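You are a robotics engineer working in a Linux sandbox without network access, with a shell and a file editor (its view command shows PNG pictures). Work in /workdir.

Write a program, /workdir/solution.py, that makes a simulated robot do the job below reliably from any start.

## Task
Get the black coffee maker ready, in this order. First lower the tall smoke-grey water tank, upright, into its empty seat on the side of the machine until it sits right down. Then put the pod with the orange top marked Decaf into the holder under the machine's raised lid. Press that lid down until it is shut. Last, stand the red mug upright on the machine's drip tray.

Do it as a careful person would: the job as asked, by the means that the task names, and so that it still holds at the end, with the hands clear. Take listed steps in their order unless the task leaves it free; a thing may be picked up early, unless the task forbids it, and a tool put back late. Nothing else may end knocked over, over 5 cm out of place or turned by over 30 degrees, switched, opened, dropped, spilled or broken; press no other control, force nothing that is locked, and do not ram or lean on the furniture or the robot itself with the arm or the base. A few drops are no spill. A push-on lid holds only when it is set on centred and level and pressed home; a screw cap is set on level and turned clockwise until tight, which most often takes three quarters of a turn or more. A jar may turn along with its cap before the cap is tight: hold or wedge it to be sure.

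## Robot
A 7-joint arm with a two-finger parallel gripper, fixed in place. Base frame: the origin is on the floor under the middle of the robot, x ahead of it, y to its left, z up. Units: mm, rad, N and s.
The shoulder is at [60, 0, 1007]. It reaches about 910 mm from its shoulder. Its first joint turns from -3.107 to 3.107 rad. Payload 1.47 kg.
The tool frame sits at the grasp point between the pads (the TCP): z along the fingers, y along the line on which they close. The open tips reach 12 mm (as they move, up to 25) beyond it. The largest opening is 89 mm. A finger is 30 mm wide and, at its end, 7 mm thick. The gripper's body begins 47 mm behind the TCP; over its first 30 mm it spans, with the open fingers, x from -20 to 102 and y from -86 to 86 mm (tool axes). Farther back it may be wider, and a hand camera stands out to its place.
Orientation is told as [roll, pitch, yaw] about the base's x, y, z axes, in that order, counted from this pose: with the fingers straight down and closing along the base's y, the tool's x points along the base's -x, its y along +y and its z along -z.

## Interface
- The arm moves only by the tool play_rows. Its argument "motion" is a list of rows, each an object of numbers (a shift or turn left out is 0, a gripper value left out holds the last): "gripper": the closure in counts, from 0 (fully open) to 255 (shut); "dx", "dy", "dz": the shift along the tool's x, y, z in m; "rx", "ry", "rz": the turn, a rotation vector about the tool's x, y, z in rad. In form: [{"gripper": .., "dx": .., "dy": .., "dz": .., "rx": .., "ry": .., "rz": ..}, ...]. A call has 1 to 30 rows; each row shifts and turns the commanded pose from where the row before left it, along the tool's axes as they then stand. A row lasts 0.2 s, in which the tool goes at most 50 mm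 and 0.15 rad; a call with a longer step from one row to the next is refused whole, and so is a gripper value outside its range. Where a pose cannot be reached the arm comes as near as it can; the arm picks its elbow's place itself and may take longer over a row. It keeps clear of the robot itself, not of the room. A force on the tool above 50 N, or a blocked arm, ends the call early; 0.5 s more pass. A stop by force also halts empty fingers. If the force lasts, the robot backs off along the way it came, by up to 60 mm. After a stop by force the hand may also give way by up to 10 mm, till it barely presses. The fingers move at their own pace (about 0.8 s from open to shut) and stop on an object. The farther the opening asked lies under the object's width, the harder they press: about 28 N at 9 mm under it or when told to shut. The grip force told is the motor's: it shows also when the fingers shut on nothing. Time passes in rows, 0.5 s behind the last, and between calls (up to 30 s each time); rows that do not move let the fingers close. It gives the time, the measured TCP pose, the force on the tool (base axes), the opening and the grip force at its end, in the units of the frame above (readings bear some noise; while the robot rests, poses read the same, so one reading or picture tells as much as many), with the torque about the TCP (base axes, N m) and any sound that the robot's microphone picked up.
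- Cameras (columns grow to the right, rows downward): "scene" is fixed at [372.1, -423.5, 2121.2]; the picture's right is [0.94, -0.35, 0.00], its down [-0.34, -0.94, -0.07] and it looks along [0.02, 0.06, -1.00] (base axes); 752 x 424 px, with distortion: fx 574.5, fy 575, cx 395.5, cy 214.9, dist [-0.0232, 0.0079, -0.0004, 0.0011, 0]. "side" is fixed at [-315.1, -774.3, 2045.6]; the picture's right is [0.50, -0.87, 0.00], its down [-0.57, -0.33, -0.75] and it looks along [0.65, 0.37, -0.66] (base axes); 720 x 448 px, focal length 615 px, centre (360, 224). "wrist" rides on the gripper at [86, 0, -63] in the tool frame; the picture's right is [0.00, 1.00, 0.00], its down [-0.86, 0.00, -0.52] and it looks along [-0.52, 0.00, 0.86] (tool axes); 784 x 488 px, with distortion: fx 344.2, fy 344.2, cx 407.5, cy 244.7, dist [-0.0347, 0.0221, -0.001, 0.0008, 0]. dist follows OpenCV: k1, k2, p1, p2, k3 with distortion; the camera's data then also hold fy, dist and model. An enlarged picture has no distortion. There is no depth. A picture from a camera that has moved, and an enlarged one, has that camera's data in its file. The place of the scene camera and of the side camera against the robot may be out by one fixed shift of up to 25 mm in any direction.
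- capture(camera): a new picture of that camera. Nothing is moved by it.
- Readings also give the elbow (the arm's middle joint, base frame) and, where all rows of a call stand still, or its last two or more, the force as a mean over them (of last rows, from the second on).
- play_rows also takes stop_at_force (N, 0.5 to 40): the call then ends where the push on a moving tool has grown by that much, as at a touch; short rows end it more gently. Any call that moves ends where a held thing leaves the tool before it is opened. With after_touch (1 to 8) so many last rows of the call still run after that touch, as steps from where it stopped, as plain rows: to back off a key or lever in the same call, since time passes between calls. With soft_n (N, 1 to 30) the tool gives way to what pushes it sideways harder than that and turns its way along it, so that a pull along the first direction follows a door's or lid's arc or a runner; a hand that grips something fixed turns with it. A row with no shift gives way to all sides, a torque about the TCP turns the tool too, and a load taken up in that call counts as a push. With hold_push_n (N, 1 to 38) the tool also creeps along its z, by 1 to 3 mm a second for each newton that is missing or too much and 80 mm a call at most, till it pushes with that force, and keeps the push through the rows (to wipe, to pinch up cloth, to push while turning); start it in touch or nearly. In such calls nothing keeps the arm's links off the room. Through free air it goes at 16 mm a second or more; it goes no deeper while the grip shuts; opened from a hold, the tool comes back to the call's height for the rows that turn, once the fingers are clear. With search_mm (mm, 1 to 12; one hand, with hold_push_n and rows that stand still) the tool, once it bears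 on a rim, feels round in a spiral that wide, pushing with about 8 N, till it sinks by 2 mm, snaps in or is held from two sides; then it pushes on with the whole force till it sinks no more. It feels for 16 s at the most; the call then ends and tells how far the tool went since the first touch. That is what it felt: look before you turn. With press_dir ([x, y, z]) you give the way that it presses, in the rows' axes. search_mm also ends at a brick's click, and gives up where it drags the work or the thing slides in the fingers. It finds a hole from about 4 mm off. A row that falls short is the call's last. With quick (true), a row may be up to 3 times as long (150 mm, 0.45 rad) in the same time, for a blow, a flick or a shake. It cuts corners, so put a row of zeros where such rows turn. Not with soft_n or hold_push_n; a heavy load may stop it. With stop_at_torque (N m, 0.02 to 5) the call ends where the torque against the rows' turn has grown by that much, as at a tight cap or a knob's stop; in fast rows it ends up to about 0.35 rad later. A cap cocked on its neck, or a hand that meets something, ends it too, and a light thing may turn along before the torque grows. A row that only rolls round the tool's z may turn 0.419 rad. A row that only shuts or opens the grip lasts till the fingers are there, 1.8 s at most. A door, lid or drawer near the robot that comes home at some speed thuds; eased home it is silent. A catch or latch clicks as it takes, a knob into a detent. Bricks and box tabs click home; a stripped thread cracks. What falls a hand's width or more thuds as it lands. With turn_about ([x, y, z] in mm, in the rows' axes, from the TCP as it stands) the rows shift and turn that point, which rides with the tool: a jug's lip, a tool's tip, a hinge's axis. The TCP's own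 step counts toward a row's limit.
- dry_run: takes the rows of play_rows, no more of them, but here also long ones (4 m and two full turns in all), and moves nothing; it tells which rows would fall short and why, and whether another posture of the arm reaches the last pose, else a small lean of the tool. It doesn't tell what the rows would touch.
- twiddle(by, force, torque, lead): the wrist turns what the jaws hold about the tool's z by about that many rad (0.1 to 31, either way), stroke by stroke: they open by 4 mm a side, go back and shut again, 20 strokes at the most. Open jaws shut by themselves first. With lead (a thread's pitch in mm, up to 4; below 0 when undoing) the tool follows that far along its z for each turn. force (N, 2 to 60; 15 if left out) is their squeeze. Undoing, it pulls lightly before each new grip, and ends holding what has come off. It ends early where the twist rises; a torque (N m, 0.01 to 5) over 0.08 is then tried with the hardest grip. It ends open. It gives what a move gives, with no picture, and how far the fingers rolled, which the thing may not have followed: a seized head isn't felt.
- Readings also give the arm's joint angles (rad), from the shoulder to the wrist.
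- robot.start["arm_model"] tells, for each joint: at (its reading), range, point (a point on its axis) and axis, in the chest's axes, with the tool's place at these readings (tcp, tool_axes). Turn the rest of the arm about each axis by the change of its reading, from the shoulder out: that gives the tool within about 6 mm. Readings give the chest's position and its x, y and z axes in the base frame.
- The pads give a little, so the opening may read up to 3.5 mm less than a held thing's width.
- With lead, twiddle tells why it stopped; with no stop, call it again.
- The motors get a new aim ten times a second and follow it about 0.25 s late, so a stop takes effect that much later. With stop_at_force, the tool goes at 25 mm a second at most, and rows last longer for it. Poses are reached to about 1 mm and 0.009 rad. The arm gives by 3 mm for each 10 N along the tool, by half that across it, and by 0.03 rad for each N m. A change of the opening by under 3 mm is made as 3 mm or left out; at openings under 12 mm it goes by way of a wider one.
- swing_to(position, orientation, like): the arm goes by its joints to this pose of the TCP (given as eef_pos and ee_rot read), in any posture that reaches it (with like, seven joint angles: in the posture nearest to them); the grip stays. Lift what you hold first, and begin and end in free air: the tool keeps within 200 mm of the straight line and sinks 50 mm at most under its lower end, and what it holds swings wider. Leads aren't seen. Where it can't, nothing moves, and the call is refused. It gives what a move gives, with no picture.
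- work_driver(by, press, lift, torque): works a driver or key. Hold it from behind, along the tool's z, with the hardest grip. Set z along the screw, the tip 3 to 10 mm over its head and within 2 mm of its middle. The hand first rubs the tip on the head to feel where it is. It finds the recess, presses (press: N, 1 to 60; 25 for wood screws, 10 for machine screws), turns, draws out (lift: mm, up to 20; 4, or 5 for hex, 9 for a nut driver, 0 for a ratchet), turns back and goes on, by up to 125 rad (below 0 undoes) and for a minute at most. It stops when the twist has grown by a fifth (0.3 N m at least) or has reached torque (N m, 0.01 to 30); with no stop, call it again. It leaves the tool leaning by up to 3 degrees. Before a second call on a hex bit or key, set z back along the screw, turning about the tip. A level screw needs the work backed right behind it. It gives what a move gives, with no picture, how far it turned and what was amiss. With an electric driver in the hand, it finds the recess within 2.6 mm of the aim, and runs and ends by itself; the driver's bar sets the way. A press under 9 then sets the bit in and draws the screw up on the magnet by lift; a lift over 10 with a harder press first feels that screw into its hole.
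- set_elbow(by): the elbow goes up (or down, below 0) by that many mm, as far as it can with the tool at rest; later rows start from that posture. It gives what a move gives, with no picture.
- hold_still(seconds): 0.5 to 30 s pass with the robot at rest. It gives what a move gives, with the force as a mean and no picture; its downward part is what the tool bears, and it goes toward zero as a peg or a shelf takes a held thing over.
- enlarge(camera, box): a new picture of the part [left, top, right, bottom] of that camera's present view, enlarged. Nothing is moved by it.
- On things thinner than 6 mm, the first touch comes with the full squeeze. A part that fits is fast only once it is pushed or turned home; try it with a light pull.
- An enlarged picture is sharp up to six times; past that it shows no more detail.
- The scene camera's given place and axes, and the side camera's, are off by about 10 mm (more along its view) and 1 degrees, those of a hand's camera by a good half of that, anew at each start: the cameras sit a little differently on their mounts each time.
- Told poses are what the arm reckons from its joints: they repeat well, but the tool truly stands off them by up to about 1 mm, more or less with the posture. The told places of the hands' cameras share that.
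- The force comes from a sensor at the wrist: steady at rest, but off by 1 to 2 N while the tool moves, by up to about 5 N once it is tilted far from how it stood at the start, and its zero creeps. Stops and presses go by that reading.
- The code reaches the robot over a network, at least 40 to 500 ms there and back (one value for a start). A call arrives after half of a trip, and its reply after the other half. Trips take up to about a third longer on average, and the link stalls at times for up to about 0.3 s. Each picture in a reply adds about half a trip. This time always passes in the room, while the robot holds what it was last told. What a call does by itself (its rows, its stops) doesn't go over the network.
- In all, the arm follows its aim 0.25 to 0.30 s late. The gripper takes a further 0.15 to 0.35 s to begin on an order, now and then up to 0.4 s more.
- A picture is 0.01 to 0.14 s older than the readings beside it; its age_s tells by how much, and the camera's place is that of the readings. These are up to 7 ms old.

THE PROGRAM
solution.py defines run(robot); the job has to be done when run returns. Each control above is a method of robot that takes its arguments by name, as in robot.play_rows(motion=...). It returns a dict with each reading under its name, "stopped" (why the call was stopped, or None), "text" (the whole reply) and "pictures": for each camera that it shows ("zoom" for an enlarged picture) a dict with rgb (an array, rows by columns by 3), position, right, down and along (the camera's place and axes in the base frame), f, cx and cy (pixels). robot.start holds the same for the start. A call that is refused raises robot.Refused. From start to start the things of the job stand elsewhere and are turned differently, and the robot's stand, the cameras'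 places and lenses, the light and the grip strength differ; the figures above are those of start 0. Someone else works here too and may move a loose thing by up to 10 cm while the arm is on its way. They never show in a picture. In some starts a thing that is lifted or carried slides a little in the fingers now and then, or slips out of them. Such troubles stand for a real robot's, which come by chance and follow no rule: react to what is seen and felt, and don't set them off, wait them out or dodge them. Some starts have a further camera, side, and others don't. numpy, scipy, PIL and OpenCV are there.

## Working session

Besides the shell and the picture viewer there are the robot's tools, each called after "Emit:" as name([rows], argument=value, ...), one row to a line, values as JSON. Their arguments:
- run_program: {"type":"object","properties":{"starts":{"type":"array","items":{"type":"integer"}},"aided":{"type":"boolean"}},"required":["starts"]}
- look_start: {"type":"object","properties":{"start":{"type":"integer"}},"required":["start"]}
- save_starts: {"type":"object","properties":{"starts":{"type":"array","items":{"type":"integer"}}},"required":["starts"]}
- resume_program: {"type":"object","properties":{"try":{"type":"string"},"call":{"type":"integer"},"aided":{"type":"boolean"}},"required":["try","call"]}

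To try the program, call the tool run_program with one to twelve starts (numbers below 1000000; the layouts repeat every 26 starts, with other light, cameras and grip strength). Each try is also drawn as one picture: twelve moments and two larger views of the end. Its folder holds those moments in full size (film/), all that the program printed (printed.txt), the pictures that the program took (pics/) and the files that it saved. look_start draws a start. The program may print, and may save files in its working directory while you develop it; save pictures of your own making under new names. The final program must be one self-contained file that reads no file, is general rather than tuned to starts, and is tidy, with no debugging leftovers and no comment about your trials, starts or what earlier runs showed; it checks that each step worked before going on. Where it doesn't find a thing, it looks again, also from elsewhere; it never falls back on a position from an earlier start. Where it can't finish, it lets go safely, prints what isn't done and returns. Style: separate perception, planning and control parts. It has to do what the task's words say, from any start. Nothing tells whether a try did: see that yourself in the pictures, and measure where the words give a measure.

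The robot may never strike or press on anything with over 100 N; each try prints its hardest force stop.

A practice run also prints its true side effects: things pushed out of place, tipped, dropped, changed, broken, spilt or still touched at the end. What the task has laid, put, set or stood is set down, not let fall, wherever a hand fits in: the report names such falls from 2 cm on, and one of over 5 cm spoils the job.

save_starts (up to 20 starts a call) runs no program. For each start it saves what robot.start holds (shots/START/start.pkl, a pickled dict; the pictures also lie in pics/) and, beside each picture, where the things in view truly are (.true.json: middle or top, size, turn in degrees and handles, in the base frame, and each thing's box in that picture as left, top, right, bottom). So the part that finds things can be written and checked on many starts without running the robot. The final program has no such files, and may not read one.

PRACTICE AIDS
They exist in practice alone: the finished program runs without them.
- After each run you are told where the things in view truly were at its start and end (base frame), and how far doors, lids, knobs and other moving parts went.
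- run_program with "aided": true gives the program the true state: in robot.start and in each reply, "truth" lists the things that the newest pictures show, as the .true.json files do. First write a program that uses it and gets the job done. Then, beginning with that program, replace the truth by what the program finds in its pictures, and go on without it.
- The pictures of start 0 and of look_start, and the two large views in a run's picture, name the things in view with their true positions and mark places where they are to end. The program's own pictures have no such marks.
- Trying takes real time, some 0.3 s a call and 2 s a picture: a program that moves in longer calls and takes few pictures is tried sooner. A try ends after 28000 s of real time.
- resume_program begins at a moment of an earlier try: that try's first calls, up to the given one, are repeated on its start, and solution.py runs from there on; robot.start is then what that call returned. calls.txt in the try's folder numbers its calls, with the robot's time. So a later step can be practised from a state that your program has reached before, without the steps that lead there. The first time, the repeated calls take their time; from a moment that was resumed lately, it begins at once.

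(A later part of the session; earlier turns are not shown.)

Emit:
run_program(starts=[169,170,171,172,173,174,175,176,177,178,179,180])

```text
start 169: the program ran to its end; ended at 208 s after 150 calls; force stops 0; side effects: none; picture: runs/042_start169/film.png
truly, at the start (base frame, mm): water tank middle [270.0, 440.0, 1040.0], turned 0.0 degrees; water tank seat top [262.0, 672.0, 935.0], turned 0.0 degrees; coffee pod middle [645.0, 350.0, 936.0], turned 22.0 degrees; pod holder top [380.0, 515.0, 1130.0], turned 0.0 degrees; pod lid middle [380.0, 537.0, 1240.0], turned to 61.9 degrees (shut 0.0, open 75.0); mug middle [662.0, 468.0, 963.0], turned 7.0 degrees; drip tray top [380.0, 515.0, 935.0], turned 0.0 degrees
truly, at the end (base frame, mm): water tank middle [264.0, 672.0, 1060.0], turned 0.0 degrees; coffee pod middle [380.0, 513.0, 1151.0], turned 47.0 degrees; pod holder top [380.0, 515.0, 1130.0], turned 0.0 degrees; pod lid middle [380.0, 511.0, 1189.0], turned to -0.0 degrees (shut 0.0, open 75.0); mug middle [396.0, 512.0, 983.0], turned 29.0 degrees; drip tray top [380.0, 515.0, 935.0], turned 0.0 degrees; pod coffee maker middle [341.0, 605.0, 1062.0], turned 0.0 degrees; small cup button middle [345.0, 655.0, 1212.0], slid to -0.0 (shut 0.0, open 2.0); large cup button middle [415.0, 655.0, 1212.0], slid to -0.0 (shut 0.0, open 2.0); coffee pod middle [583.0, 624.0, 940.0], turned -150.0 degrees; coffee drawer middle [458.0, 597.0, 779.0], slid to 0.0 (shut 0.0, open 444.0); coffee pod middle [637.0, 624.0, 940.0], turned 90.0 degrees; coffee maker power button middle [380.0, 715.0, 1212.0], slid to -0.0 (shut 0.0, open 2.0); coffee pod middle [583.0, 675.0, 940.0], turned -110.0 degrees; coffee pod box middle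 [587.0, 675.0, 1035.0], turned 90.0 degrees; coffee pod middle [637.0, 675.0, 940.0], turned 130.0 degrees
truly, parts that move: pod lid turns from 0 (shut) to 75 (open) degrees: 61.9 at the start, -0 to 61.9 on the way, -0 at the end; large cup button slides from 0 (shut) to 2 (open) mm: -0 at the start, -0 to -0 on the way, -0 at the end; small cup button slides from 0 (shut) to 2 (open) mm: -0 at the start, -0 to -0 on the way, -0 at the end; coffee maker power button slides from 0 (shut) to 2 (open) mm: -0 at the start, -0 to -0 on the way, -0 at the end; disc tray slides from 0 (shut) to 135 (open) mm: 0 at the start, 0 to 0 on the way, 0 at the end; radio power button slides from 0 (shut) to 2 (open) mm: -0 at the start, -0 to -0 on the way, -0 at the end; disc play button slides from 0 (shut) to 2 (open) mm: -0 at the start, -0 to -0 on the way, -0 at the end; next track button slides from 0 (shut) to 2 (open) mm: -0 at the start, -0 to -0 on the way, -0 at the end
The coffee maker is ready.

start 170: the program ran to its end; ended at 226 s after 149 calls; force stops 0; side effects: none; picture: runs/042_start170/film.png
truly, at the start (base frame, mm): water tank middle [220.0, 390.0, 1040.0], turned 0.0 degrees; water tank seat top [212.0, 622.0, 935.0], turned 0.0 degrees; coffee pod middle [319.0, 350.0, 936.0], turned -40.0 degrees; pod holder top [330.0, 465.0, 1130.0], turned 0.0 degrees; pod lid middle [330.0, 487.0, 1240.0], turned to 61.9 degrees (shut 0.0, open 75.0); mug middle [542.0, 388.0, 963.0], turned 165.0 degrees; drip tray top [330.0, 465.0, 935.0], turned 0.0 degrees
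truly, at the end (base frame, mm): water tank middle [211.0, 624.0, 1060.0], turned 0.0 degrees; coffee pod middle [331.0, 464.0, 1151.0], turned -40.0 degrees; pod holder top [330.0, 465.0, 1130.0], turned 0.0 degrees; pod lid middle [330.0, 461.0, 1189.0], turned to -0.0 degrees (shut 0.0, open 75.0); mug middle [314.0, 463.0, 983.0], turned 151.0 degrees; drip tray top [330.0, 465.0, 935.0], turned 0.0 degrees; pod coffee maker middle [291.0, 555.0, 1062.0], turned 0.0 degrees; large cup button middle [365.0, 605.0, 1212.0], slid to -0.0 (shut 0.0, open 2.0); coffee pod middle [533.0, 574.0, 940.0], turned -150.0 degrees; small cup button middle [295.0, 605.0, 1212.0], slid to -0.0 (shut 0.0, open 2.0); coffee pod middle [587.0, 574.0, 940.0], turned 90.0 degrees; coffee drawer middle [408.0, 547.0, 779.0], slid to 0.0 (shut 0.0, open 444.0); coffee pod box middle [537.0, 625.0, 1035.0], turned 90.0 degrees; coffee pod middle [533.0, 625.0, 940.0], turned -110.0 degrees; coffee maker power button middle [330.0, 665.0, 1212.0], slid to -0.0 (shut 0.0, open 2.0); coffee pod middle [587.0, 625.0, 940.0], turned 130.0 degrees
truly, parts that move: pod lid turns from 0 (shut) to 75 (open) degrees: 61.9 at the start, -0 to 61.9 on the way, -0 at the end; large cup button slides from 0 (shut) to 2 (open) mm: -0 at the start, -0 to -0 on the way, -0 at the end; small cup button slides from 0 (shut) to 2 (open) mm: -0 at the start, -0 to -0 on the way, -0 at the end; coffee maker power button slides from 0 (shut) to 2 (open) mm: -0 at the start, -0 to -0 on the way, -0 at the end; disc tray slides from 0 (shut) to 135 (open) mm: 0 at the start, 0 to 0 on the way, 0 at the end; radio power button slides from 0 (shut) to 2 (open) mm: -0 at the start, -0 to -0 on the way, -0 at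 the end; coffee drawer slides from 0 (shut) to 444 (open) mm: 0 at the start, 0 to 0 on the way, 0 at the end; disc play button slides from 0 (shut) to 2 (open) mm: -0 at the start, -0 to -0 on the way, -0 at the end
The mug is not where it was; looking again.
The coffee maker is ready.

start 171: the program ran to its end; ended at 249 s after 195 calls; force stops 0; side effects: none; picture: runs/042_start171/film.png
truly, at the start (base frame, mm): water tank middle [420.0, 290.0, 1040.0], turned 0.0 degrees; water tank seat top [412.0, 522.0, 935.0], turned 0.0 degrees; coffee pod middle [833.0, 237.0, 936.0], turned 94.0 degrees; pod holder top [530.0, 365.0, 1130.0], turned 0.0 degrees; pod lid middle [530.0, 387.0, 1240.0], turned to 61.9 degrees (shut 0.0, open 75.0); mug middle [726.0, 377.0, 963.0], turned 175.0 degrees; drip tray top [530.0, 365.0, 935.0], turned 0.0 degrees
truly, at the end (base frame, mm): water tank middle [411.0, 524.0, 1060.0], turned 0.0 degrees; coffee pod middle [528.0, 368.0, 1151.0], turned 127.0 degrees; pod lid middle [530.0, 361.0, 1189.0], turned to -0.0 degrees (shut 0.0, open 75.0); mug middle [521.0, 347.0, 983.0], turned -120.0 degrees; drip tray top [530.0, 365.0, 935.0], turned 0.0 degrees; pod coffee maker middle [491.0, 455.0, 1062.0], turned 0.0 degrees; small cup button middle [495.0, 505.0, 1212.0], slid to -0.0 (shut 0.0, open 2.0); large cup button middle [565.0, 505.0, 1212.0], slid to -0.0 (shut 0.0, open 2.0); coffee maker power button middle [530.0, 565.0, 1212.0], slid to -0.0 (shut 0.0, open 2.0); coffee drawer middle [608.0, 447.0, 779.0], slid to 0.0 (shut 0.0, open 444.0)
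truly, parts that move: pod lid turns from 0 (shut) to 75 (open) degrees: 61.9 at the start, -0 to 61.9 on the way, -0 at the end; large cup button slides from 0 (shut) to 2 (open) mm: -0 at the start, -0 to -0 on the way, -0 at the end; small cup button slides from 0 (shut) to 2 (open) mm: -0 at the start, -0 to -0 on the way, -0 at the end; coffee maker power button slides from 0 (shut) to 2 (open) mm: -0 at the start, -0 to -0 on the way, -0 at the end; disc tray slides from 0 (shut) to 135 (open) mm: 0 at the start, 0 to 0 on the way, 0 at the end; radio power button slides from 0 (shut) to 2 (open) mm: -0 at the start, -0 to -0 on the way, -0 at the end; chip clip jaw turns from 0 (shut) to 24 (open) degrees: -0 at the start, -0 to -0 on the way, -0 at the end; coffee drawer slides from 0 (shut) to 444 (open) mm: 0 at the start, 0 to 0 on the way, 0 at the end
The mug is not where it was; looking again.
The coffee maker is ready.

start 172: the program ran to its end; ended at 213 s after 157 calls; force stops 0; side effects: none; picture: runs/042_start172/film.png
truly, at the start (base frame, mm): water tank middle [320.0, 390.0, 1040.0], turned 0.0 degrees; water tank seat top [312.0, 622.0, 935.0], turned 0.0 degrees; coffee pod middle [611.0, 303.0, 936.0], turned 103.0 degrees; pod holder top [430.0, 465.0, 1130.0], turned 0.0 degrees; pod lid middle [430.0, 487.0, 1240.0], turned to 61.9 degrees (shut 0.0, open 75.0); mug middle [729.0, 351.0, 963.0], turned -95.0 degrees; drip tray top [430.0, 465.0, 935.0], turned 0.0 degrees
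truly, at the end (base frame, mm): water tank middle [312.0, 623.0, 1060.0], turned 0.0 degrees; coffee pod middle [431.0, 463.0, 1151.0], turned 102.0 degrees; pod holder top [430.0, 465.0, 1130.0], turned 0.0 degrees; pod lid middle [430.0, 461.0, 1189.0], turned to -0.0 degrees (shut 0.0, open 75.0); mug middle [436.0, 443.0, 983.0], turned -76.0 degrees; drip tray top [430.0, 465.0, 935.0], turned 0.0 degrees; pod coffee maker middle [391.0, 555.0, 1062.0], turned 0.0 degrees; coffee pod middle [633.0, 574.0, 940.0], turned -150.0 degrees; large cup button middle [465.0, 605.0, 1212.0], slid to -0.0 (shut 0.0, open 2.0); small cup button middle [395.0, 605.0, 1212.0], slid to -0.0 (shut 0.0, open 2.0); coffee pod middle [687.0, 574.0, 940.0], turned 90.0 degrees; coffee drawer middle [508.0, 547.0, 779.0], slid to 0.0 (shut 0.0, open 444.0); coffee pod box middle [637.0, 625.0, 1035.0], turned 90.0 degrees; coffee pod middle [633.0, 625.0, 940.0], turned -110.0 degrees; coffee maker power button middle [430.0, 665.0, 1212.0], slid to -0.0 (shut 0.0, open 2.0); coffee pod middle [687.0, 625.0, 940.0], turned 130.0 degrees
truly, parts that move: pod lid turns from 0 (shut) to 75 (open) degrees: 61.9 at the start, -0 to 61.9 on the way, -0 at the end; large cup button slides from 0 (shut) to 2 (open) mm: -0 at the start, -0 to -0 on the way, -0 at the end; small cup button slides from 0 (shut) to 2 (open) mm: -0 at the start, -0 to -0 on the way, -0 at the end; coffee maker power button slides from 0 (shut) to 2 (open) mm: -0 at the start, -0 to -0 on the way, -0 at the end; radio power button slides from 0 (shut) to 2 (open) mm: -0 at the start, -0 to -0 on the way, -0 at the end; disc play button slides from 0 (shut) to 2 (open) mm: -0 at the start, -0 to -0 on the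 way, -0 at the end; disc tray slides from 0 (shut) to 135 (open) mm: 0 at the start, 0 to 0 on the way, 0 at the end; chip clip jaw turns from 0 (shut) to 24 (open) degrees: -0 at the start, -0 to -0 on the way, -0 at the end
The coffee maker is ready.

start 173: the program ran to its end; ended at 284 s after 222 calls; force stops 0; side effects: none; picture: runs/042_start173/film.png
truly, at the start (base frame, mm): water tank middle [440.0, -116.0, 1040.0], turned -143.0 degrees; water tank seat top [590.0, 148.0, 935.0], turned -45.0 degrees; coffee pod middle [767.0, -255.0, 936.0], turned 146.0 degrees; pod holder top [562.0, -46.0, 1130.0], turned -45.0 degrees; pod lid middle [577.0, -31.0, 1240.0], turned to 61.9 degrees (shut 0.0, open 75.0); mug middle [677.0, -362.0, 963.0], turned 119.0 degrees; drip tray top [562.0, -46.0, 935.0], turned -45.0 degrees; small cup button middle [636.0, 78.0, 1212.0], slid to -0.0 (shut 0.0, open 2.0); large cup button middle [686.0, 28.0, 1212.0], slid to -0.0 (shut 0.0, open 2.0); whiskey glass middle [530.0, 398.0, 1260.0], turned -49.0 degrees; pod coffee maker middle [598.0, 46.0, 1062.0], turned -45.0 degrees; coffee maker power button middle [704.0, 95.0, 1212.0], slid to -0.0 (shut 0.0, open 2.0); whiskey glass middle [459.0, 471.0, 1260.0], turned -33.0 degrees
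truly, at the end (base frame, mm): water tank middle [591.0, 150.0, 1060.0], turned -45.0 degrees; water tank seat top [590.0, 148.0, 935.0], turned -45.0 degrees; coffee pod middle [561.0, -44.0, 1151.0], turned -165.0 degrees; pod holder top [562.0, -46.0, 1130.0], turned -45.0 degrees; pod lid middle [559.0, -49.0, 1189.0], turned to -0.0 degrees (shut 0.0, open 75.0); mug middle [547.0, -61.0, 983.0], turned -135.0 degrees; pod coffee maker middle [598.0, 46.0, 1062.0], turned -45.0 degrees; small cup button middle [636.0, 78.0, 1212.0], slid to -0.0 (shut 0.0, open 2.0); large cup button middle [686.0, 28.0, 1212.0], slid to -0.0 (shut 0.0, open 2.0); coffee pod middle [783.0, -112.0, 940.0], turned 165.0 degrees; coffee drawer middle [675.0, -43.0, 779.0], slid to 0.0 (shut 0.0, open 444.0); coffee pod middle [821.0, -151.0, 940.0], turned 45.0 degrees; coffee maker power button middle [704.0, 95.0, 1212.0], slid to -0.0 (shut 0.0, open 2.0); coffee pod box middle [821.0, -79.0, 1035.0], turned 45.0 degrees; coffee pod middle [819.0, -76.0, 940.0], turned -155.0 degrees
truly, parts that move: pod lid turns from 0 (shut) to 75 (open) degrees: 61.9 at the start, -0 to 61.9 on the way, -0 at the end; small cup button slides from 0 (shut) to 2 (open) mm: -0 at the start, -0 to -0 on the way, -0 at the end; large cup button slides from 0 (shut) to 2 (open) mm: -0 at the start, -0 to -0 on the way, -0 at the end; coffee maker power button slides from 0 (shut) to 2 (open) mm: -0 at the start, -0 to -0 on the way, -0 at the end; disc tray slides from 0 (shut) to 135 (open) mm: 0 at the start, 0 to 0 on the way, 0 at the end; radio power button slides from 0 (shut) to 2 (open) mm: -0 at the start, -0 to -0 on the way, -0 at the end; chip clip jaw turns from 0 (shut) to 24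 (open) degrees: -0 at the start, -0 to -0 on the way, -0 at the end; disc play button slides from 0 (shut) to 2 (open) mm: -0 at the start, -0 to -0 on the way, -0 at the end
The pod is not where it was; looking again.
The coffee maker is ready.

start 174: the program ran to its end; ended at 338 s after 180 calls; force stops 0; side effects: none; picture: runs/042_start174/film.png
truly, at the start (base frame, mm): water tank middle [337.0, 339.0, 1040.0], turned 84.0 degrees; coffee pod middle [713.0, 325.0, 936.0], turned 151.0 degrees; pod holder top [430.0, 465.0, 1130.0], turned 0.0 degrees; pod lid middle [430.0, 487.0, 1240.0], turned to 61.9 degrees (shut 0.0, open 75.0); mug middle [642.0, 458.0, 963.0], turned 37.0 degrees; drip tray top [430.0, 465.0, 935.0], turned 0.0 degrees
truly, at the end (base frame, mm): water tank middle [310.0, 624.0, 1060.0], turned -180.0 degrees; coffee pod middle [429.0, 463.0, 1151.0], turned 162.0 degrees; pod holder top [430.0, 465.0, 1130.0], turned 0.0 degrees; pod lid middle [430.0, 461.0, 1189.0], turned to -0.0 degrees (shut 0.0, open 75.0); mug middle [443.0, 466.0, 983.0], turned 45.0 degrees; drip tray top [430.0, 465.0, 935.0], turned 0.0 degrees; pod coffee maker middle [390.0, 555.0, 1062.0], turned 0.0 degrees; small cup button middle [395.0, 605.0, 1212.0], slid to -0.0 (shut 0.0, open 2.0); large cup button middle [465.0, 605.0, 1212.0], slid to -0.0 (shut 0.0, open 2.0); coffee pod middle [633.0, 574.0, 940.0], turned -150.0 degrees; coffee drawer middle [508.0, 547.0, 779.0], slid to 0.0 (shut 0.0, open 444.0); coffee maker power button middle [430.0, 665.0, 1212.0], slid to -0.0 (shut 0.0, open 2.0); coffee pod middle [687.0, 574.0, 940.0], turned 90.0 degrees; coffee pod middle [633.0, 625.0, 940.0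], turned -110.0 degrees; coffee pod box middle [637.0, 625.0, 1035.0], turned 90.0 degrees; coffee pod middle [687.0, 625.0, 940.0], turned 130.0 degrees
truly, parts that move: pod lid turns from 0 (shut) to 75 (open) degrees: 61.9 at the start, -0 to 61.9 on the way, -0 at the end; large cup button slides from 0 (shut) to 2 (open) mm: -0 at the start, -0 to -0 on the way, -0 at the end; small cup button slides from 0 (shut) to 2 (open) mm: -0 at the start, -0 to -0 on the way, -0 at the end; coffee maker power button slides from 0 (shut) to 2 (open) mm: -0 at the start, -0 to -0 on the way, -0 at the end; radio power button slides from 0 (shut) to 2 (open) mm: -0 at the start, -0 to -0 on the way, -0 at the end; disc play button slides from 0 (shut) to 2 (open) mm: -0 at the start, -0 to -0 on the way, -0 at the end; next track button slides from 0 (shut) to 2 (open) mm: -0 at the start, -0 to -0 on the way, -0 at the end; disc tray slides from 0 (shut) to 135 (open) mm: 0 at the start, 0 to 0 on the way, 0 at the end
The pod is not where it was; looking again.
The coffee maker is ready.

start 175: the program ran to its end; ended at 273 s after 183 calls; force stops 0; side effects: none; picture: runs/042_start175/film.png
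truly, at the start (base frame, mm): water tank middle [420.0, 290.0, 1040.0], turned 0.0 degrees; water tank seat top [412.0, 522.0, 935.0], turned 0.0 degrees; coffee pod middle [721.0, 289.0, 936.0], turned -80.0 degrees; pod holder top [530.0, 365.0, 1130.0], turned 0.0 degrees; pod lid middle [530.0, 387.0, 1240.0], turned to 61.9 degrees (shut 0.0, open 75.0); mug middle [905.0, 218.0, 963.0], turned 164.0 degrees; drip tray top [530.0, 365.0, 935.0], turned 0.0 degrees
truly, at the end (base frame, mm): water tank middle [412.0, 523.0, 1060.0], turned 0.0 degrees; coffee pod middle [530.0, 364.0, 1151.0], turned -68.0 degrees; pod holder top [530.0, 365.0, 1130.0], turned 0.0 degrees; pod lid middle [530.0, 361.0, 1189.0], turned to -0.0 degrees (shut 0.0, open 75.0); mug middle [520.0, 345.0, 983.0], turned -120.0 degrees; drip tray top [530.0, 365.0, 935.0], turned 0.0 degrees; pod coffee maker middle [490.0, 455.0, 1062.0], turned 0.0 degrees; small cup button middle [495.0, 505.0, 1212.0], slid to -0.0 (shut 0.0, open 2.0); large cup button middle [565.0, 505.0, 1212.0], slid to -0.0 (shut 0.0, open 2.0); coffee maker power button middle [530.0, 565.0, 1212.0], slid to -0.0 (shut 0.0, open 2.0); coffee drawer middle [608.0, 447.0, 779.0], slid to 0.0 (shut 0.0, open 444.0); coffee pod middle [733.0, 474.0, 940.0], turned -150.0 degrees
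truly, parts that move: pod lid turns from 0 (shut) to 75 (open) degrees: 61.9 at the start, -0 to 61.9 on the way, -0 at the end; large cup button slides from 0 (shut) to 2 (open) mm: -0 at the start, -0 to -0 on the way, -0 at the end; small cup button slides from 0 (shut) to 2 (open) mm: -0 at the start, -0 to -0 on the way, -0 at the end; coffee maker power button slides from 0 (shut) to 2 (open) mm: -0 at the start, -0 to -0 on the way, -0 at the end; disc tray slides from 0 (shut) to 135 (open) mm: 0 at the start, 0 to 0 on the way, 0 at the end; radio power button slides from 0 (shut) to 2 (open) mm: -0 at the start, -0 to -0 on the way, -0 at the end; chip clip jaw turns from 0 (shut) to 24 (open) degrees: -0 at the start, -0 to -0 on the way, -0 at the end; coffee drawer slides from 0 (shut) to 444 (open) mm: 0 at the start, 0 to 0 on the way, 0 at the end
The coffee maker is ready.

start 176: the program ran to its end; ended at 200 s after 148 calls; force stops 0; side effects: none; picture: runs/042_start176/film.png
truly, at the start (base frame, mm): water tank middle [490.0, -320.0, 1040.0], turned -90.0 degrees; water tank seat top [722.0, -312.0, 935.0], turned -90.0 degrees; coffee pod middle [408.0, -527.0, 936.0], turned 14.0 degrees; pod holder top [565.0, -430.0, 1130.0], turned -90.0 degrees; pod lid middle [587.0, -430.0, 1240.0], turned to 61.9 degrees (shut 0.0, open 75.0); mug middle [438.0, -785.0, 963.0], turned 148.0 degrees; drip tray top [565.0, -430.0, 935.0], turned -90.0 degrees
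truly, at the end (base frame, mm): water tank middle [727.0, -311.0, 1060.0], turned -89.0 degrees; coffee pod middle [566.0, -431.0, 1151.0], turned 17.0 degrees; pod holder top [565.0, -430.0, 1130.0], turned -90.0 degrees; pod lid middle [561.0, -430.0, 1189.0], turned to -0.0 degrees (shut 0.0, open 75.0); mug middle [544.0, -429.0, 983.0], turned 179.0 degrees; drip tray top [565.0, -430.0, 935.0], turned -90.0 degrees; pod coffee maker middle [655.0, -390.0, 1062.0], turned -90.0 degrees; small cup button middle [705.0, -395.0, 1212.0], slid to -0.0 (shut 0.0, open 2.0); large cup button middle [705.0, -465.0, 1212.0], slid to -0.0 (shut 0.0, open 2.0); coffee pod middle [674.0, -633.0, 940.0], turned 120.0 degrees; coffee drawer middle [647.0, -508.0, 779.0], slid to 0.0 (shut 0.0, open 444.0); coffee pod middle [674.0, -687.0, 940.0], turned 0.0 degrees; coffee maker power button middle [765.0, -430.0, 1212.0], slid to -0.0 (shut 0.0, open 2.0); coffee pod box middle [725.0, -637.0, 1035.0], turned 0.0 degrees; coffee pod middle [725.0, -633.0, 940.0], turned 160.0 degrees
truly, parts that move: pod lid turns from 0 (shut) to 75 (open) degrees: 61.9 at the start, -0 to 61.9 on the way, -0 at the end; small cup button slides from 0 (shut) to 2 (open) mm: -0 at the start, -0 to -0 on the way, -0 at the end; large cup button slides from 0 (shut) to 2 (open) mm: -0 at the start, -0 to -0 on the way, -0 at the end; coffee maker power button slides from 0 (shut) to 2 (open) mm: -0 at the start, -0 to -0 on the way, -0 at the end; disc tray slides from 0 (shut) to 135 (open) mm: 0 at the start, 0 to 0 on the way, 0 at the end; radio power button slides from 0 (shut) to 2 (open) mm: -0 at the start, -0 to -0 on the way, -0 at the end; coffee drawer slides from 0 (shut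) to 444 (open) mm: 0 at the start, 0 to 0 on the way, 0 at the end; chip clip jaw turns from 0 (shut) to 24 (open) degrees: -0 at the start, -0 to -0 on the way, -0 at the end
The coffee maker is ready.

start 177: the program ran to its end; ended at 212 s after 136 calls; force stops 0; side effects: none; picture: runs/042_start177/film.png
truly, at the start (base frame, mm): water tank middle [270.0, 540.0, 1040.0], turned 0.0 degrees; water tank seat top [262.0, 772.0, 935.0], turned 0.0 degrees; coffee pod middle [534.0, 501.0, 936.0], turned -172.0 degrees; pod holder top [380.0, 615.0, 1130.0], turned 0.0 degrees; pod lid middle [380.0, 637.0, 1240.0], turned to 61.9 degrees (shut 0.0, open 75.0); mug middle [657.0, 487.0, 963.0], turned 160.0 degrees; drip tray top [380.0, 615.0, 935.0], turned 0.0 degrees
truly, at the end (base frame, mm): water tank middle [262.0, 773.0, 1060.0], turned 0.0 degrees; coffee pod middle [380.0, 617.0, 1151.0], turned -170.0 degrees; pod holder top [380.0, 615.0, 1130.0], turned 0.0 degrees; pod lid middle [380.0, 611.0, 1189.0], turned to -0.0 degrees (shut 0.0, open 75.0); mug middle [362.0, 607.0, 983.0], turned 168.0 degrees; drip tray top [380.0, 615.0, 935.0], turned 0.0 degrees; pod coffee maker middle [341.0, 705.0, 1062.0], turned 0.0 degrees; coffee pod middle [583.0, 724.0, 940.0], turned -150.0 degrees; large cup button middle [415.0, 755.0, 1212.0], slid to -0.0 (shut 0.0, open 2.0); small cup button middle [345.0, 755.0, 1212.0], slid to -0.0 (shut 0.0, open 2.0); coffee pod middle [637.0, 724.0, 940.0], turned 90.0 degrees; coffee drawer middle [458.0, 697.0, 779.0], slid to 0.0 (shut 0.0, open 444.0); coffee pod box middle [587.0, 775.0, 1035.0], turned 90.0 degrees; coffee pod middle [583.0, 775.0, 940.0], turned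 -110.0 degrees; coffee maker power button middle [380.0, 815.0, 1212.0], slid to -0.0 (shut 0.0, open 2.0); coffee pod middle [637.0, 775.0, 940.0], turned 130.0 degrees
truly, parts that move: pod lid turns from 0 (shut) to 75 (open) degrees: 61.9 at the start, -0 to 61.9 on the way, -0 at the end; large cup button slides from 0 (shut) to 2 (open) mm: -0 at the start, -0 to -0 on the way, -0 at the end; small cup button slides from 0 (shut) to 2 (open) mm: -0 at the start, -0 to -0 on the way, -0 at the end; coffee maker power button slides from 0 (shut) to 2 (open) mm: -0 at the start, -0 to -0 on the way, -0 at the end; disc tray slides from 0 (shut) to 135 (open) mm: 0 at the start, 0 to 0 on the way, 0 at the end; radio power button slides from 0 (shut) to 2 (open) mm: -0 at the start, -0 to -0 on the way, -0 at the end; coffee drawer slides from 0 (shut) to 444 (open) mm: 0 at the start, 0 to 0 on the way, 0 at the end; chip clip jaw turns from 0 (shut) to 24 (open) degrees: -0 at the start, -0 to -0 on the way, -0 at the end
The coffee maker is ready.

start 178: the program ran to its end; ended at 189 s after 125 calls; force stops 0; side effects: pod on the floor; picture: runs/042_start178/film.png
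truly, at the start (base frame, mm): water tank middle [502.0, -21.0, 1040.0], turned -45.0 degrees; water tank seat top [660.0, 148.0, 935.0], turned -45.0 degrees; coffee pod middle [585.0, -184.0, 936.0], turned -28.0 degrees; pod holder top [633.0, -46.0, 1130.0], turned -45.0 degrees; pod lid middle [648.0, -31.0, 1240.0], turned to 61.9 degrees (shut 0.0, open 75.0); mug middle [782.0, -295.0, 963.0], turned -6.0 degrees; drip tray top [633.0, -46.0, 935.0], turned -45.0 degrees; small cup button middle [707.0, 78.0, 1212.0], slid to -0.0 (shut 0.0, open 2.0); large cup button middle [757.0, 28.0, 1212.0], slid to -0.0 (shut 0.0, open 2.0); pod coffee maker middle [669.0, 46.0, 1062.0], turned -45.0 degrees
truly, at the end (base frame, mm): water tank middle [659.0, 148.0, 1060.0], turned -45.0 degrees; water tank seat top [660.0, 148.0, 935.0], turned -45.0 degrees; coffee pod middle [-416.0, -1398.0, 19.0], turned -74.0 degrees; pod holder top [633.0, -46.0, 1130.0], turned -45.0 degrees; pod lid middle [648.0, -31.0, 1240.0], turned to 61.8 degrees (shut 0.0, open 75.0); mug middle [782.0, -295.0, 963.0], turned -6.0 degrees; drip tray top [633.0, -46.0, 935.0], turned -45.0 degrees; chip clip jaw middle [978.0, -283.0, 927.0], turned to -0.0 degrees (shut 0.0, open 24.0); chip clip middle [969.0, -277.0, 920.0], turned 55.0 degrees; coffee pod box middle [892.0, -79.0, 1035.0], turned 45.0 degrees; coffee pod middle [928.0, -115.0, 940.0], turned 85.0 degrees; coffee pod middle [890.0, -76.0, 940.0], turned -155.0 degrees; lens wipes box middle [1092.0, -357.0, 951.0], turned 41.0 degrees; coffee pod middle [964.0, -78.0, 940.0], turned 125.0 degrees; coffee pod middle [926.0, -40.0, 940.0], turned -115.0 degrees; large cup button middle [757.0, 28.0, 1212.0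], slid to -0.0 (shut 0.0, open 2.0)
truly, parts that move: pod lid turns from 0 (shut) to 75 (open) degrees: 61.9 at the start, 61.8 to 61.9 on the way, 61.8 at the end; small cup button slides from 0 (shut) to 2 (open) mm: -0 at the start, -0 to -0 on the way, -0 at the end; large cup button slides from 0 (shut) to 2 (open) mm: -0 at the start, -0 to -0 on the way, -0 at the end; coffee maker power button slides from 0 (shut) to 2 (open) mm: -0 at the start, -0 to -0 on the way, -0 at the end; disc tray slides from 0 (shut) to 135 (open) mm: 0 at the start, 0 to 0 on the way, 0 at the end; coffee drawer slides from 0 (shut) to 444 (open) mm: 0 at the start, 0 to 0 on the way, 0 at the end; radio power button slides from 0 (shut) to 2 (open) mm: -0 at the start, -0 to -0 on the way, -0 at the end; chip clip jaw turns from 0 (shut) to 24 (open) degrees: -0 at the start, -0 to -0 on the way, -0 at the end
The pod slipped out; looking again.
Stopped: the pod is nowhere to be seen. Not done: the pod is not in the holder; the lid is not shut; the mug is not on the drip tray.

start 179: the program ran to its end; ended at 252 s after 213 calls; force stops 0; side effects: none; picture: runs/042_start179/film.png
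truly, at the start (base frame, mm): water tank middle [163.0, 502.0, 1040.0], turned 45.0 degrees; water tank seat top [-7.0, 660.0, 935.0], turned 45.0 degrees; coffee pod middle [364.0, 797.0, 936.0], turned -81.0 degrees; pod holder top [187.0, 633.0, 1130.0], turned 45.0 degrees; pod lid middle [172.0, 648.0, 1240.0], turned to 61.9 degrees (shut 0.0, open 75.0); mug middle [487.0, 762.0, 963.0], turned -32.0 degrees; drip tray top [187.0, 633.0, 935.0], turned 45.0 degrees
truly, at the end (base frame, mm): water tank middle [-8.0, 661.0, 1060.0], turned 45.0 degrees; coffee pod middle [184.0, 634.0, 1151.0], turned -14.0 degrees; pod holder top [187.0, 633.0, 1130.0], turned 45.0 degrees; pod lid middle [190.0, 630.0, 1189.0], turned to -0.0 degrees (shut 0.0, open 75.0); mug middle [199.0, 613.0, 983.0], turned -61.0 degrees; drip tray top [187.0, 633.0, 935.0], turned 45.0 degrees; pod coffee maker middle [96.0, 669.0, 1062.0], turned 45.0 degrees; small cup button middle [64.0, 707.0, 1212.0], slid to -0.0 (shut 0.0, open 2.0); large cup button middle [113.0, 757.0, 1212.0], slid to -0.0 (shut 0.0, open 2.0); coffee drawer middle [184.0, 746.0, 779.0], slid to 0.0 (shut 0.0, open 444.0); coffee maker power button middle [46.0, 774.0, 1212.0], slid to -0.0 (shut 0.0, open 2.0)
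truly, parts that move: pod lid turns from 0 (shut) to 75 (open) degrees: 61.9 at the start, -0 to 61.9 on the way, -0 at the end; large cup button slides from 0 (shut) to 2 (open) mm: -0 at the start, -0 to -0 on the way, -0 at the end; small cup button slides from 0 (shut) to 2 (open) mm: -0 at the start, -0 to -0 on the way, -0 at the end; coffee maker power button slides from 0 (shut) to 2 (open) mm: -0 at the start, -0 to -0 on the way, -0 at the end; disc tray slides from 0 (shut) to 135 (open) mm: 0 at the start, 0 to 0 on the way, 0 at the end; radio power button slides from 0 (shut) to 2 (open) mm: -0 at the start, -0 to -0 on the way, -0 at the end; coffee drawer slides from 0 (shut) to 444 (open) mm: 0 at the start, 0 to 0 on the way, 0 at the end; chip clip jaw turns from 0 (shut) to 24 (open) degrees: -0 at the start, -0 to -0 on the way, -0 at the end
The coffee maker is ready.

start 180: the program ran to its end; ended at 249 s after 166 calls; force stops 0; side effects: none; picture: runs/042_start180/film.png
truly, at the start (base frame, mm): water tank middle [440.0, -270.0, 1040.0], turned -90.0 degrees; water tank seat top [672.0, -262.0, 935.0], turned -90.0 degrees; coffee pod middle [350.0, -597.0, 936.0], turned -52.0 degrees; pod holder top [515.0, -380.0, 1130.0], turned -90.0 degrees; pod lid middle [537.0, -380.0, 1240.0], turned to 61.9 degrees (shut 0.0, open 75.0); mug middle [506.0, -565.0, 963.0], turned -75.0 degrees; drip tray top [515.0, -380.0, 935.0], turned -90.0 degrees
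truly, at the end (base frame, mm): water tank middle [672.0, -261.0, 1060.0], turned -90.0 degrees; coffee pod middle [371.0, -394.0, 934.0], turned -89.0 degrees; pod holder top [515.0, -380.0, 1130.0], turned -90.0 degrees; pod lid middle [537.0, -380.0, 1239.0], turned to 61.8 degrees (shut 0.0, open 75.0); mug middle [506.0, -565.0, 963.0], turned -75.0 degrees; drip tray top [515.0, -380.0, 935.0], turned -90.0 degrees; chip clip jaw middle [591.0, -792.0, 927.0], turned to -0.0 degrees (shut 0.0, open 24.0); chip clip middle [589.0, -781.0, 920.0], turned 10.0 degrees; coffee pod middle [624.0, -637.0, 940.0], turned 0.0 degrees; coffee pod box middle [675.0, -587.0, 1035.0], turned 0.0 degrees; coffee pod middle [675.0, -637.0, 940.0], turned 40.0 degrees; coffee pod middle [675.0, -583.0, 940.0], turned 160.0 degrees; lens wipes box middle [620.0, -925.0, 951.0], turned -4.0 degrees; coffee pod middle [726.0, -637.0, 940.0], turned 80.0 degrees; coffee pod middle [726.0, -583.0, 940.0], turned -160.0 degrees; utensil drawer middle [597.0, -898.0, 779.0], slid to 0.0 (shut 0.0, open 444.0)
truly, parts that move: pod lid turns from 0 (shut) to 75 (open) degrees: 61.9 at the start, 61.8 to 61.9 on the way, 61.8 at the end; small cup button slides from 0 (shut) to 2 (open) mm: -0 at the start, -0 to -0 on the way, -0 at the end; large cup button slides from 0 (shut) to 2 (open) mm: -0 at the start, -0 to -0 on the way, -0 at the end; coffee maker power button slides from 0 (shut) to 2 (open) mm: -0 at the start, -0 to -0 on the way, -0 at the end; disc tray slides from 0 (shut) to 135 (open) mm: 0 at the start, 0 to 0 on the way, 0 at the end; radio power button slides from 0 (shut) to 2 (open) mm: -0 at the start, -0 to -0 on the way, -0 at the end; chip clip jaw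 turns from 0 (shut) to 24 (open) degrees: -0 at the start, -0 to -0 on the way, -0 at the end; coffee drawer slides from 0 (shut) to 444 (open) mm: 0 at the start, 0 to 0 on the way, 0 at the end
The pod slipped out; looking again.
The pod slipped out; looking again.
Stopped: the pod is nowhere to be seen. Not done: the pod is not in the holder; the lid is not shut; the mug is not on the drip tray.
```

```bash
cd /workdir; cat runs/042_start178/calls.txt | sed -n 55,125p | cut -c1-220
```

```text
55 84.2 s play_rows
56 85.1 s play_rows
57 86.0 s play_rows
58 86.2 s capture
59 88.0 s play_rows
60 88.2 s capture
61 90.1 s play_rows
62 91.0 s play_rows
63 91.9 s play_rows
64 92.0 s capture
65 93.6 s play_rows
66 93.8 s capture
67 95.7 s play_rows
68 96.8 s play_rows
69 96.9 s capture
70 98.8 s play_rows
71 99.0 s capture
72 102.2 s play_rows
73 104.2 s play_rows
74 105.9 s play_rows
75 107.3 s play_rows
76 110.8 s play_rows
77 114.0 s play_rows
78 114.2 s capture
79 115.1 s capture
80 117.3 s play_rows
81 120.7 s play_rows
82 121.6 s play_rows
83 123.7 s play_rows
84 123.9 s capture
85 126.2 s play_rows
86 128.2 s swing_to
87 129.6 s swing_to
88 131.0 s swing_to
89 132.3 s swing_to
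90 133.7 s swing_to
91 135.2 s swing_to
92 136.1 s play_rows
93 137.0 s play_rows
94 137.2 s capture
95 139.4 s play_rows
96 141.5 s play_rows
97 141.7 s capture
98 144.3 s play_rows
99 145.2 s play_rows
100 147.5 s swing_to
101 149.0 s swing_to
102 150.6 s swing_to
103 152.0 s swing_to
104 153.6 s swing_to
105 154.5 s play_rows
106 155.4 s play_rows
107 155.6 s capture
108 157.8 s play_rows
109 161.8 s play_rows
110 162.2 s capture
111 164.1 s play_rows
112 166.0 s swing_to
113 167.7 s swing_to
114 169.2 s swing_to
115 170.8 s swing_to
116 172.3 s swing_to
117 174.1 s swing_to
118 175.1 s play_rows
119 176.0 s play_rows
120 176.1 s capture
121 178.9 s play_rows
122 185.6 s play_rows
123 186.7 s play_rows
124 186.9 s capture
125 188.9 s play_rows
```

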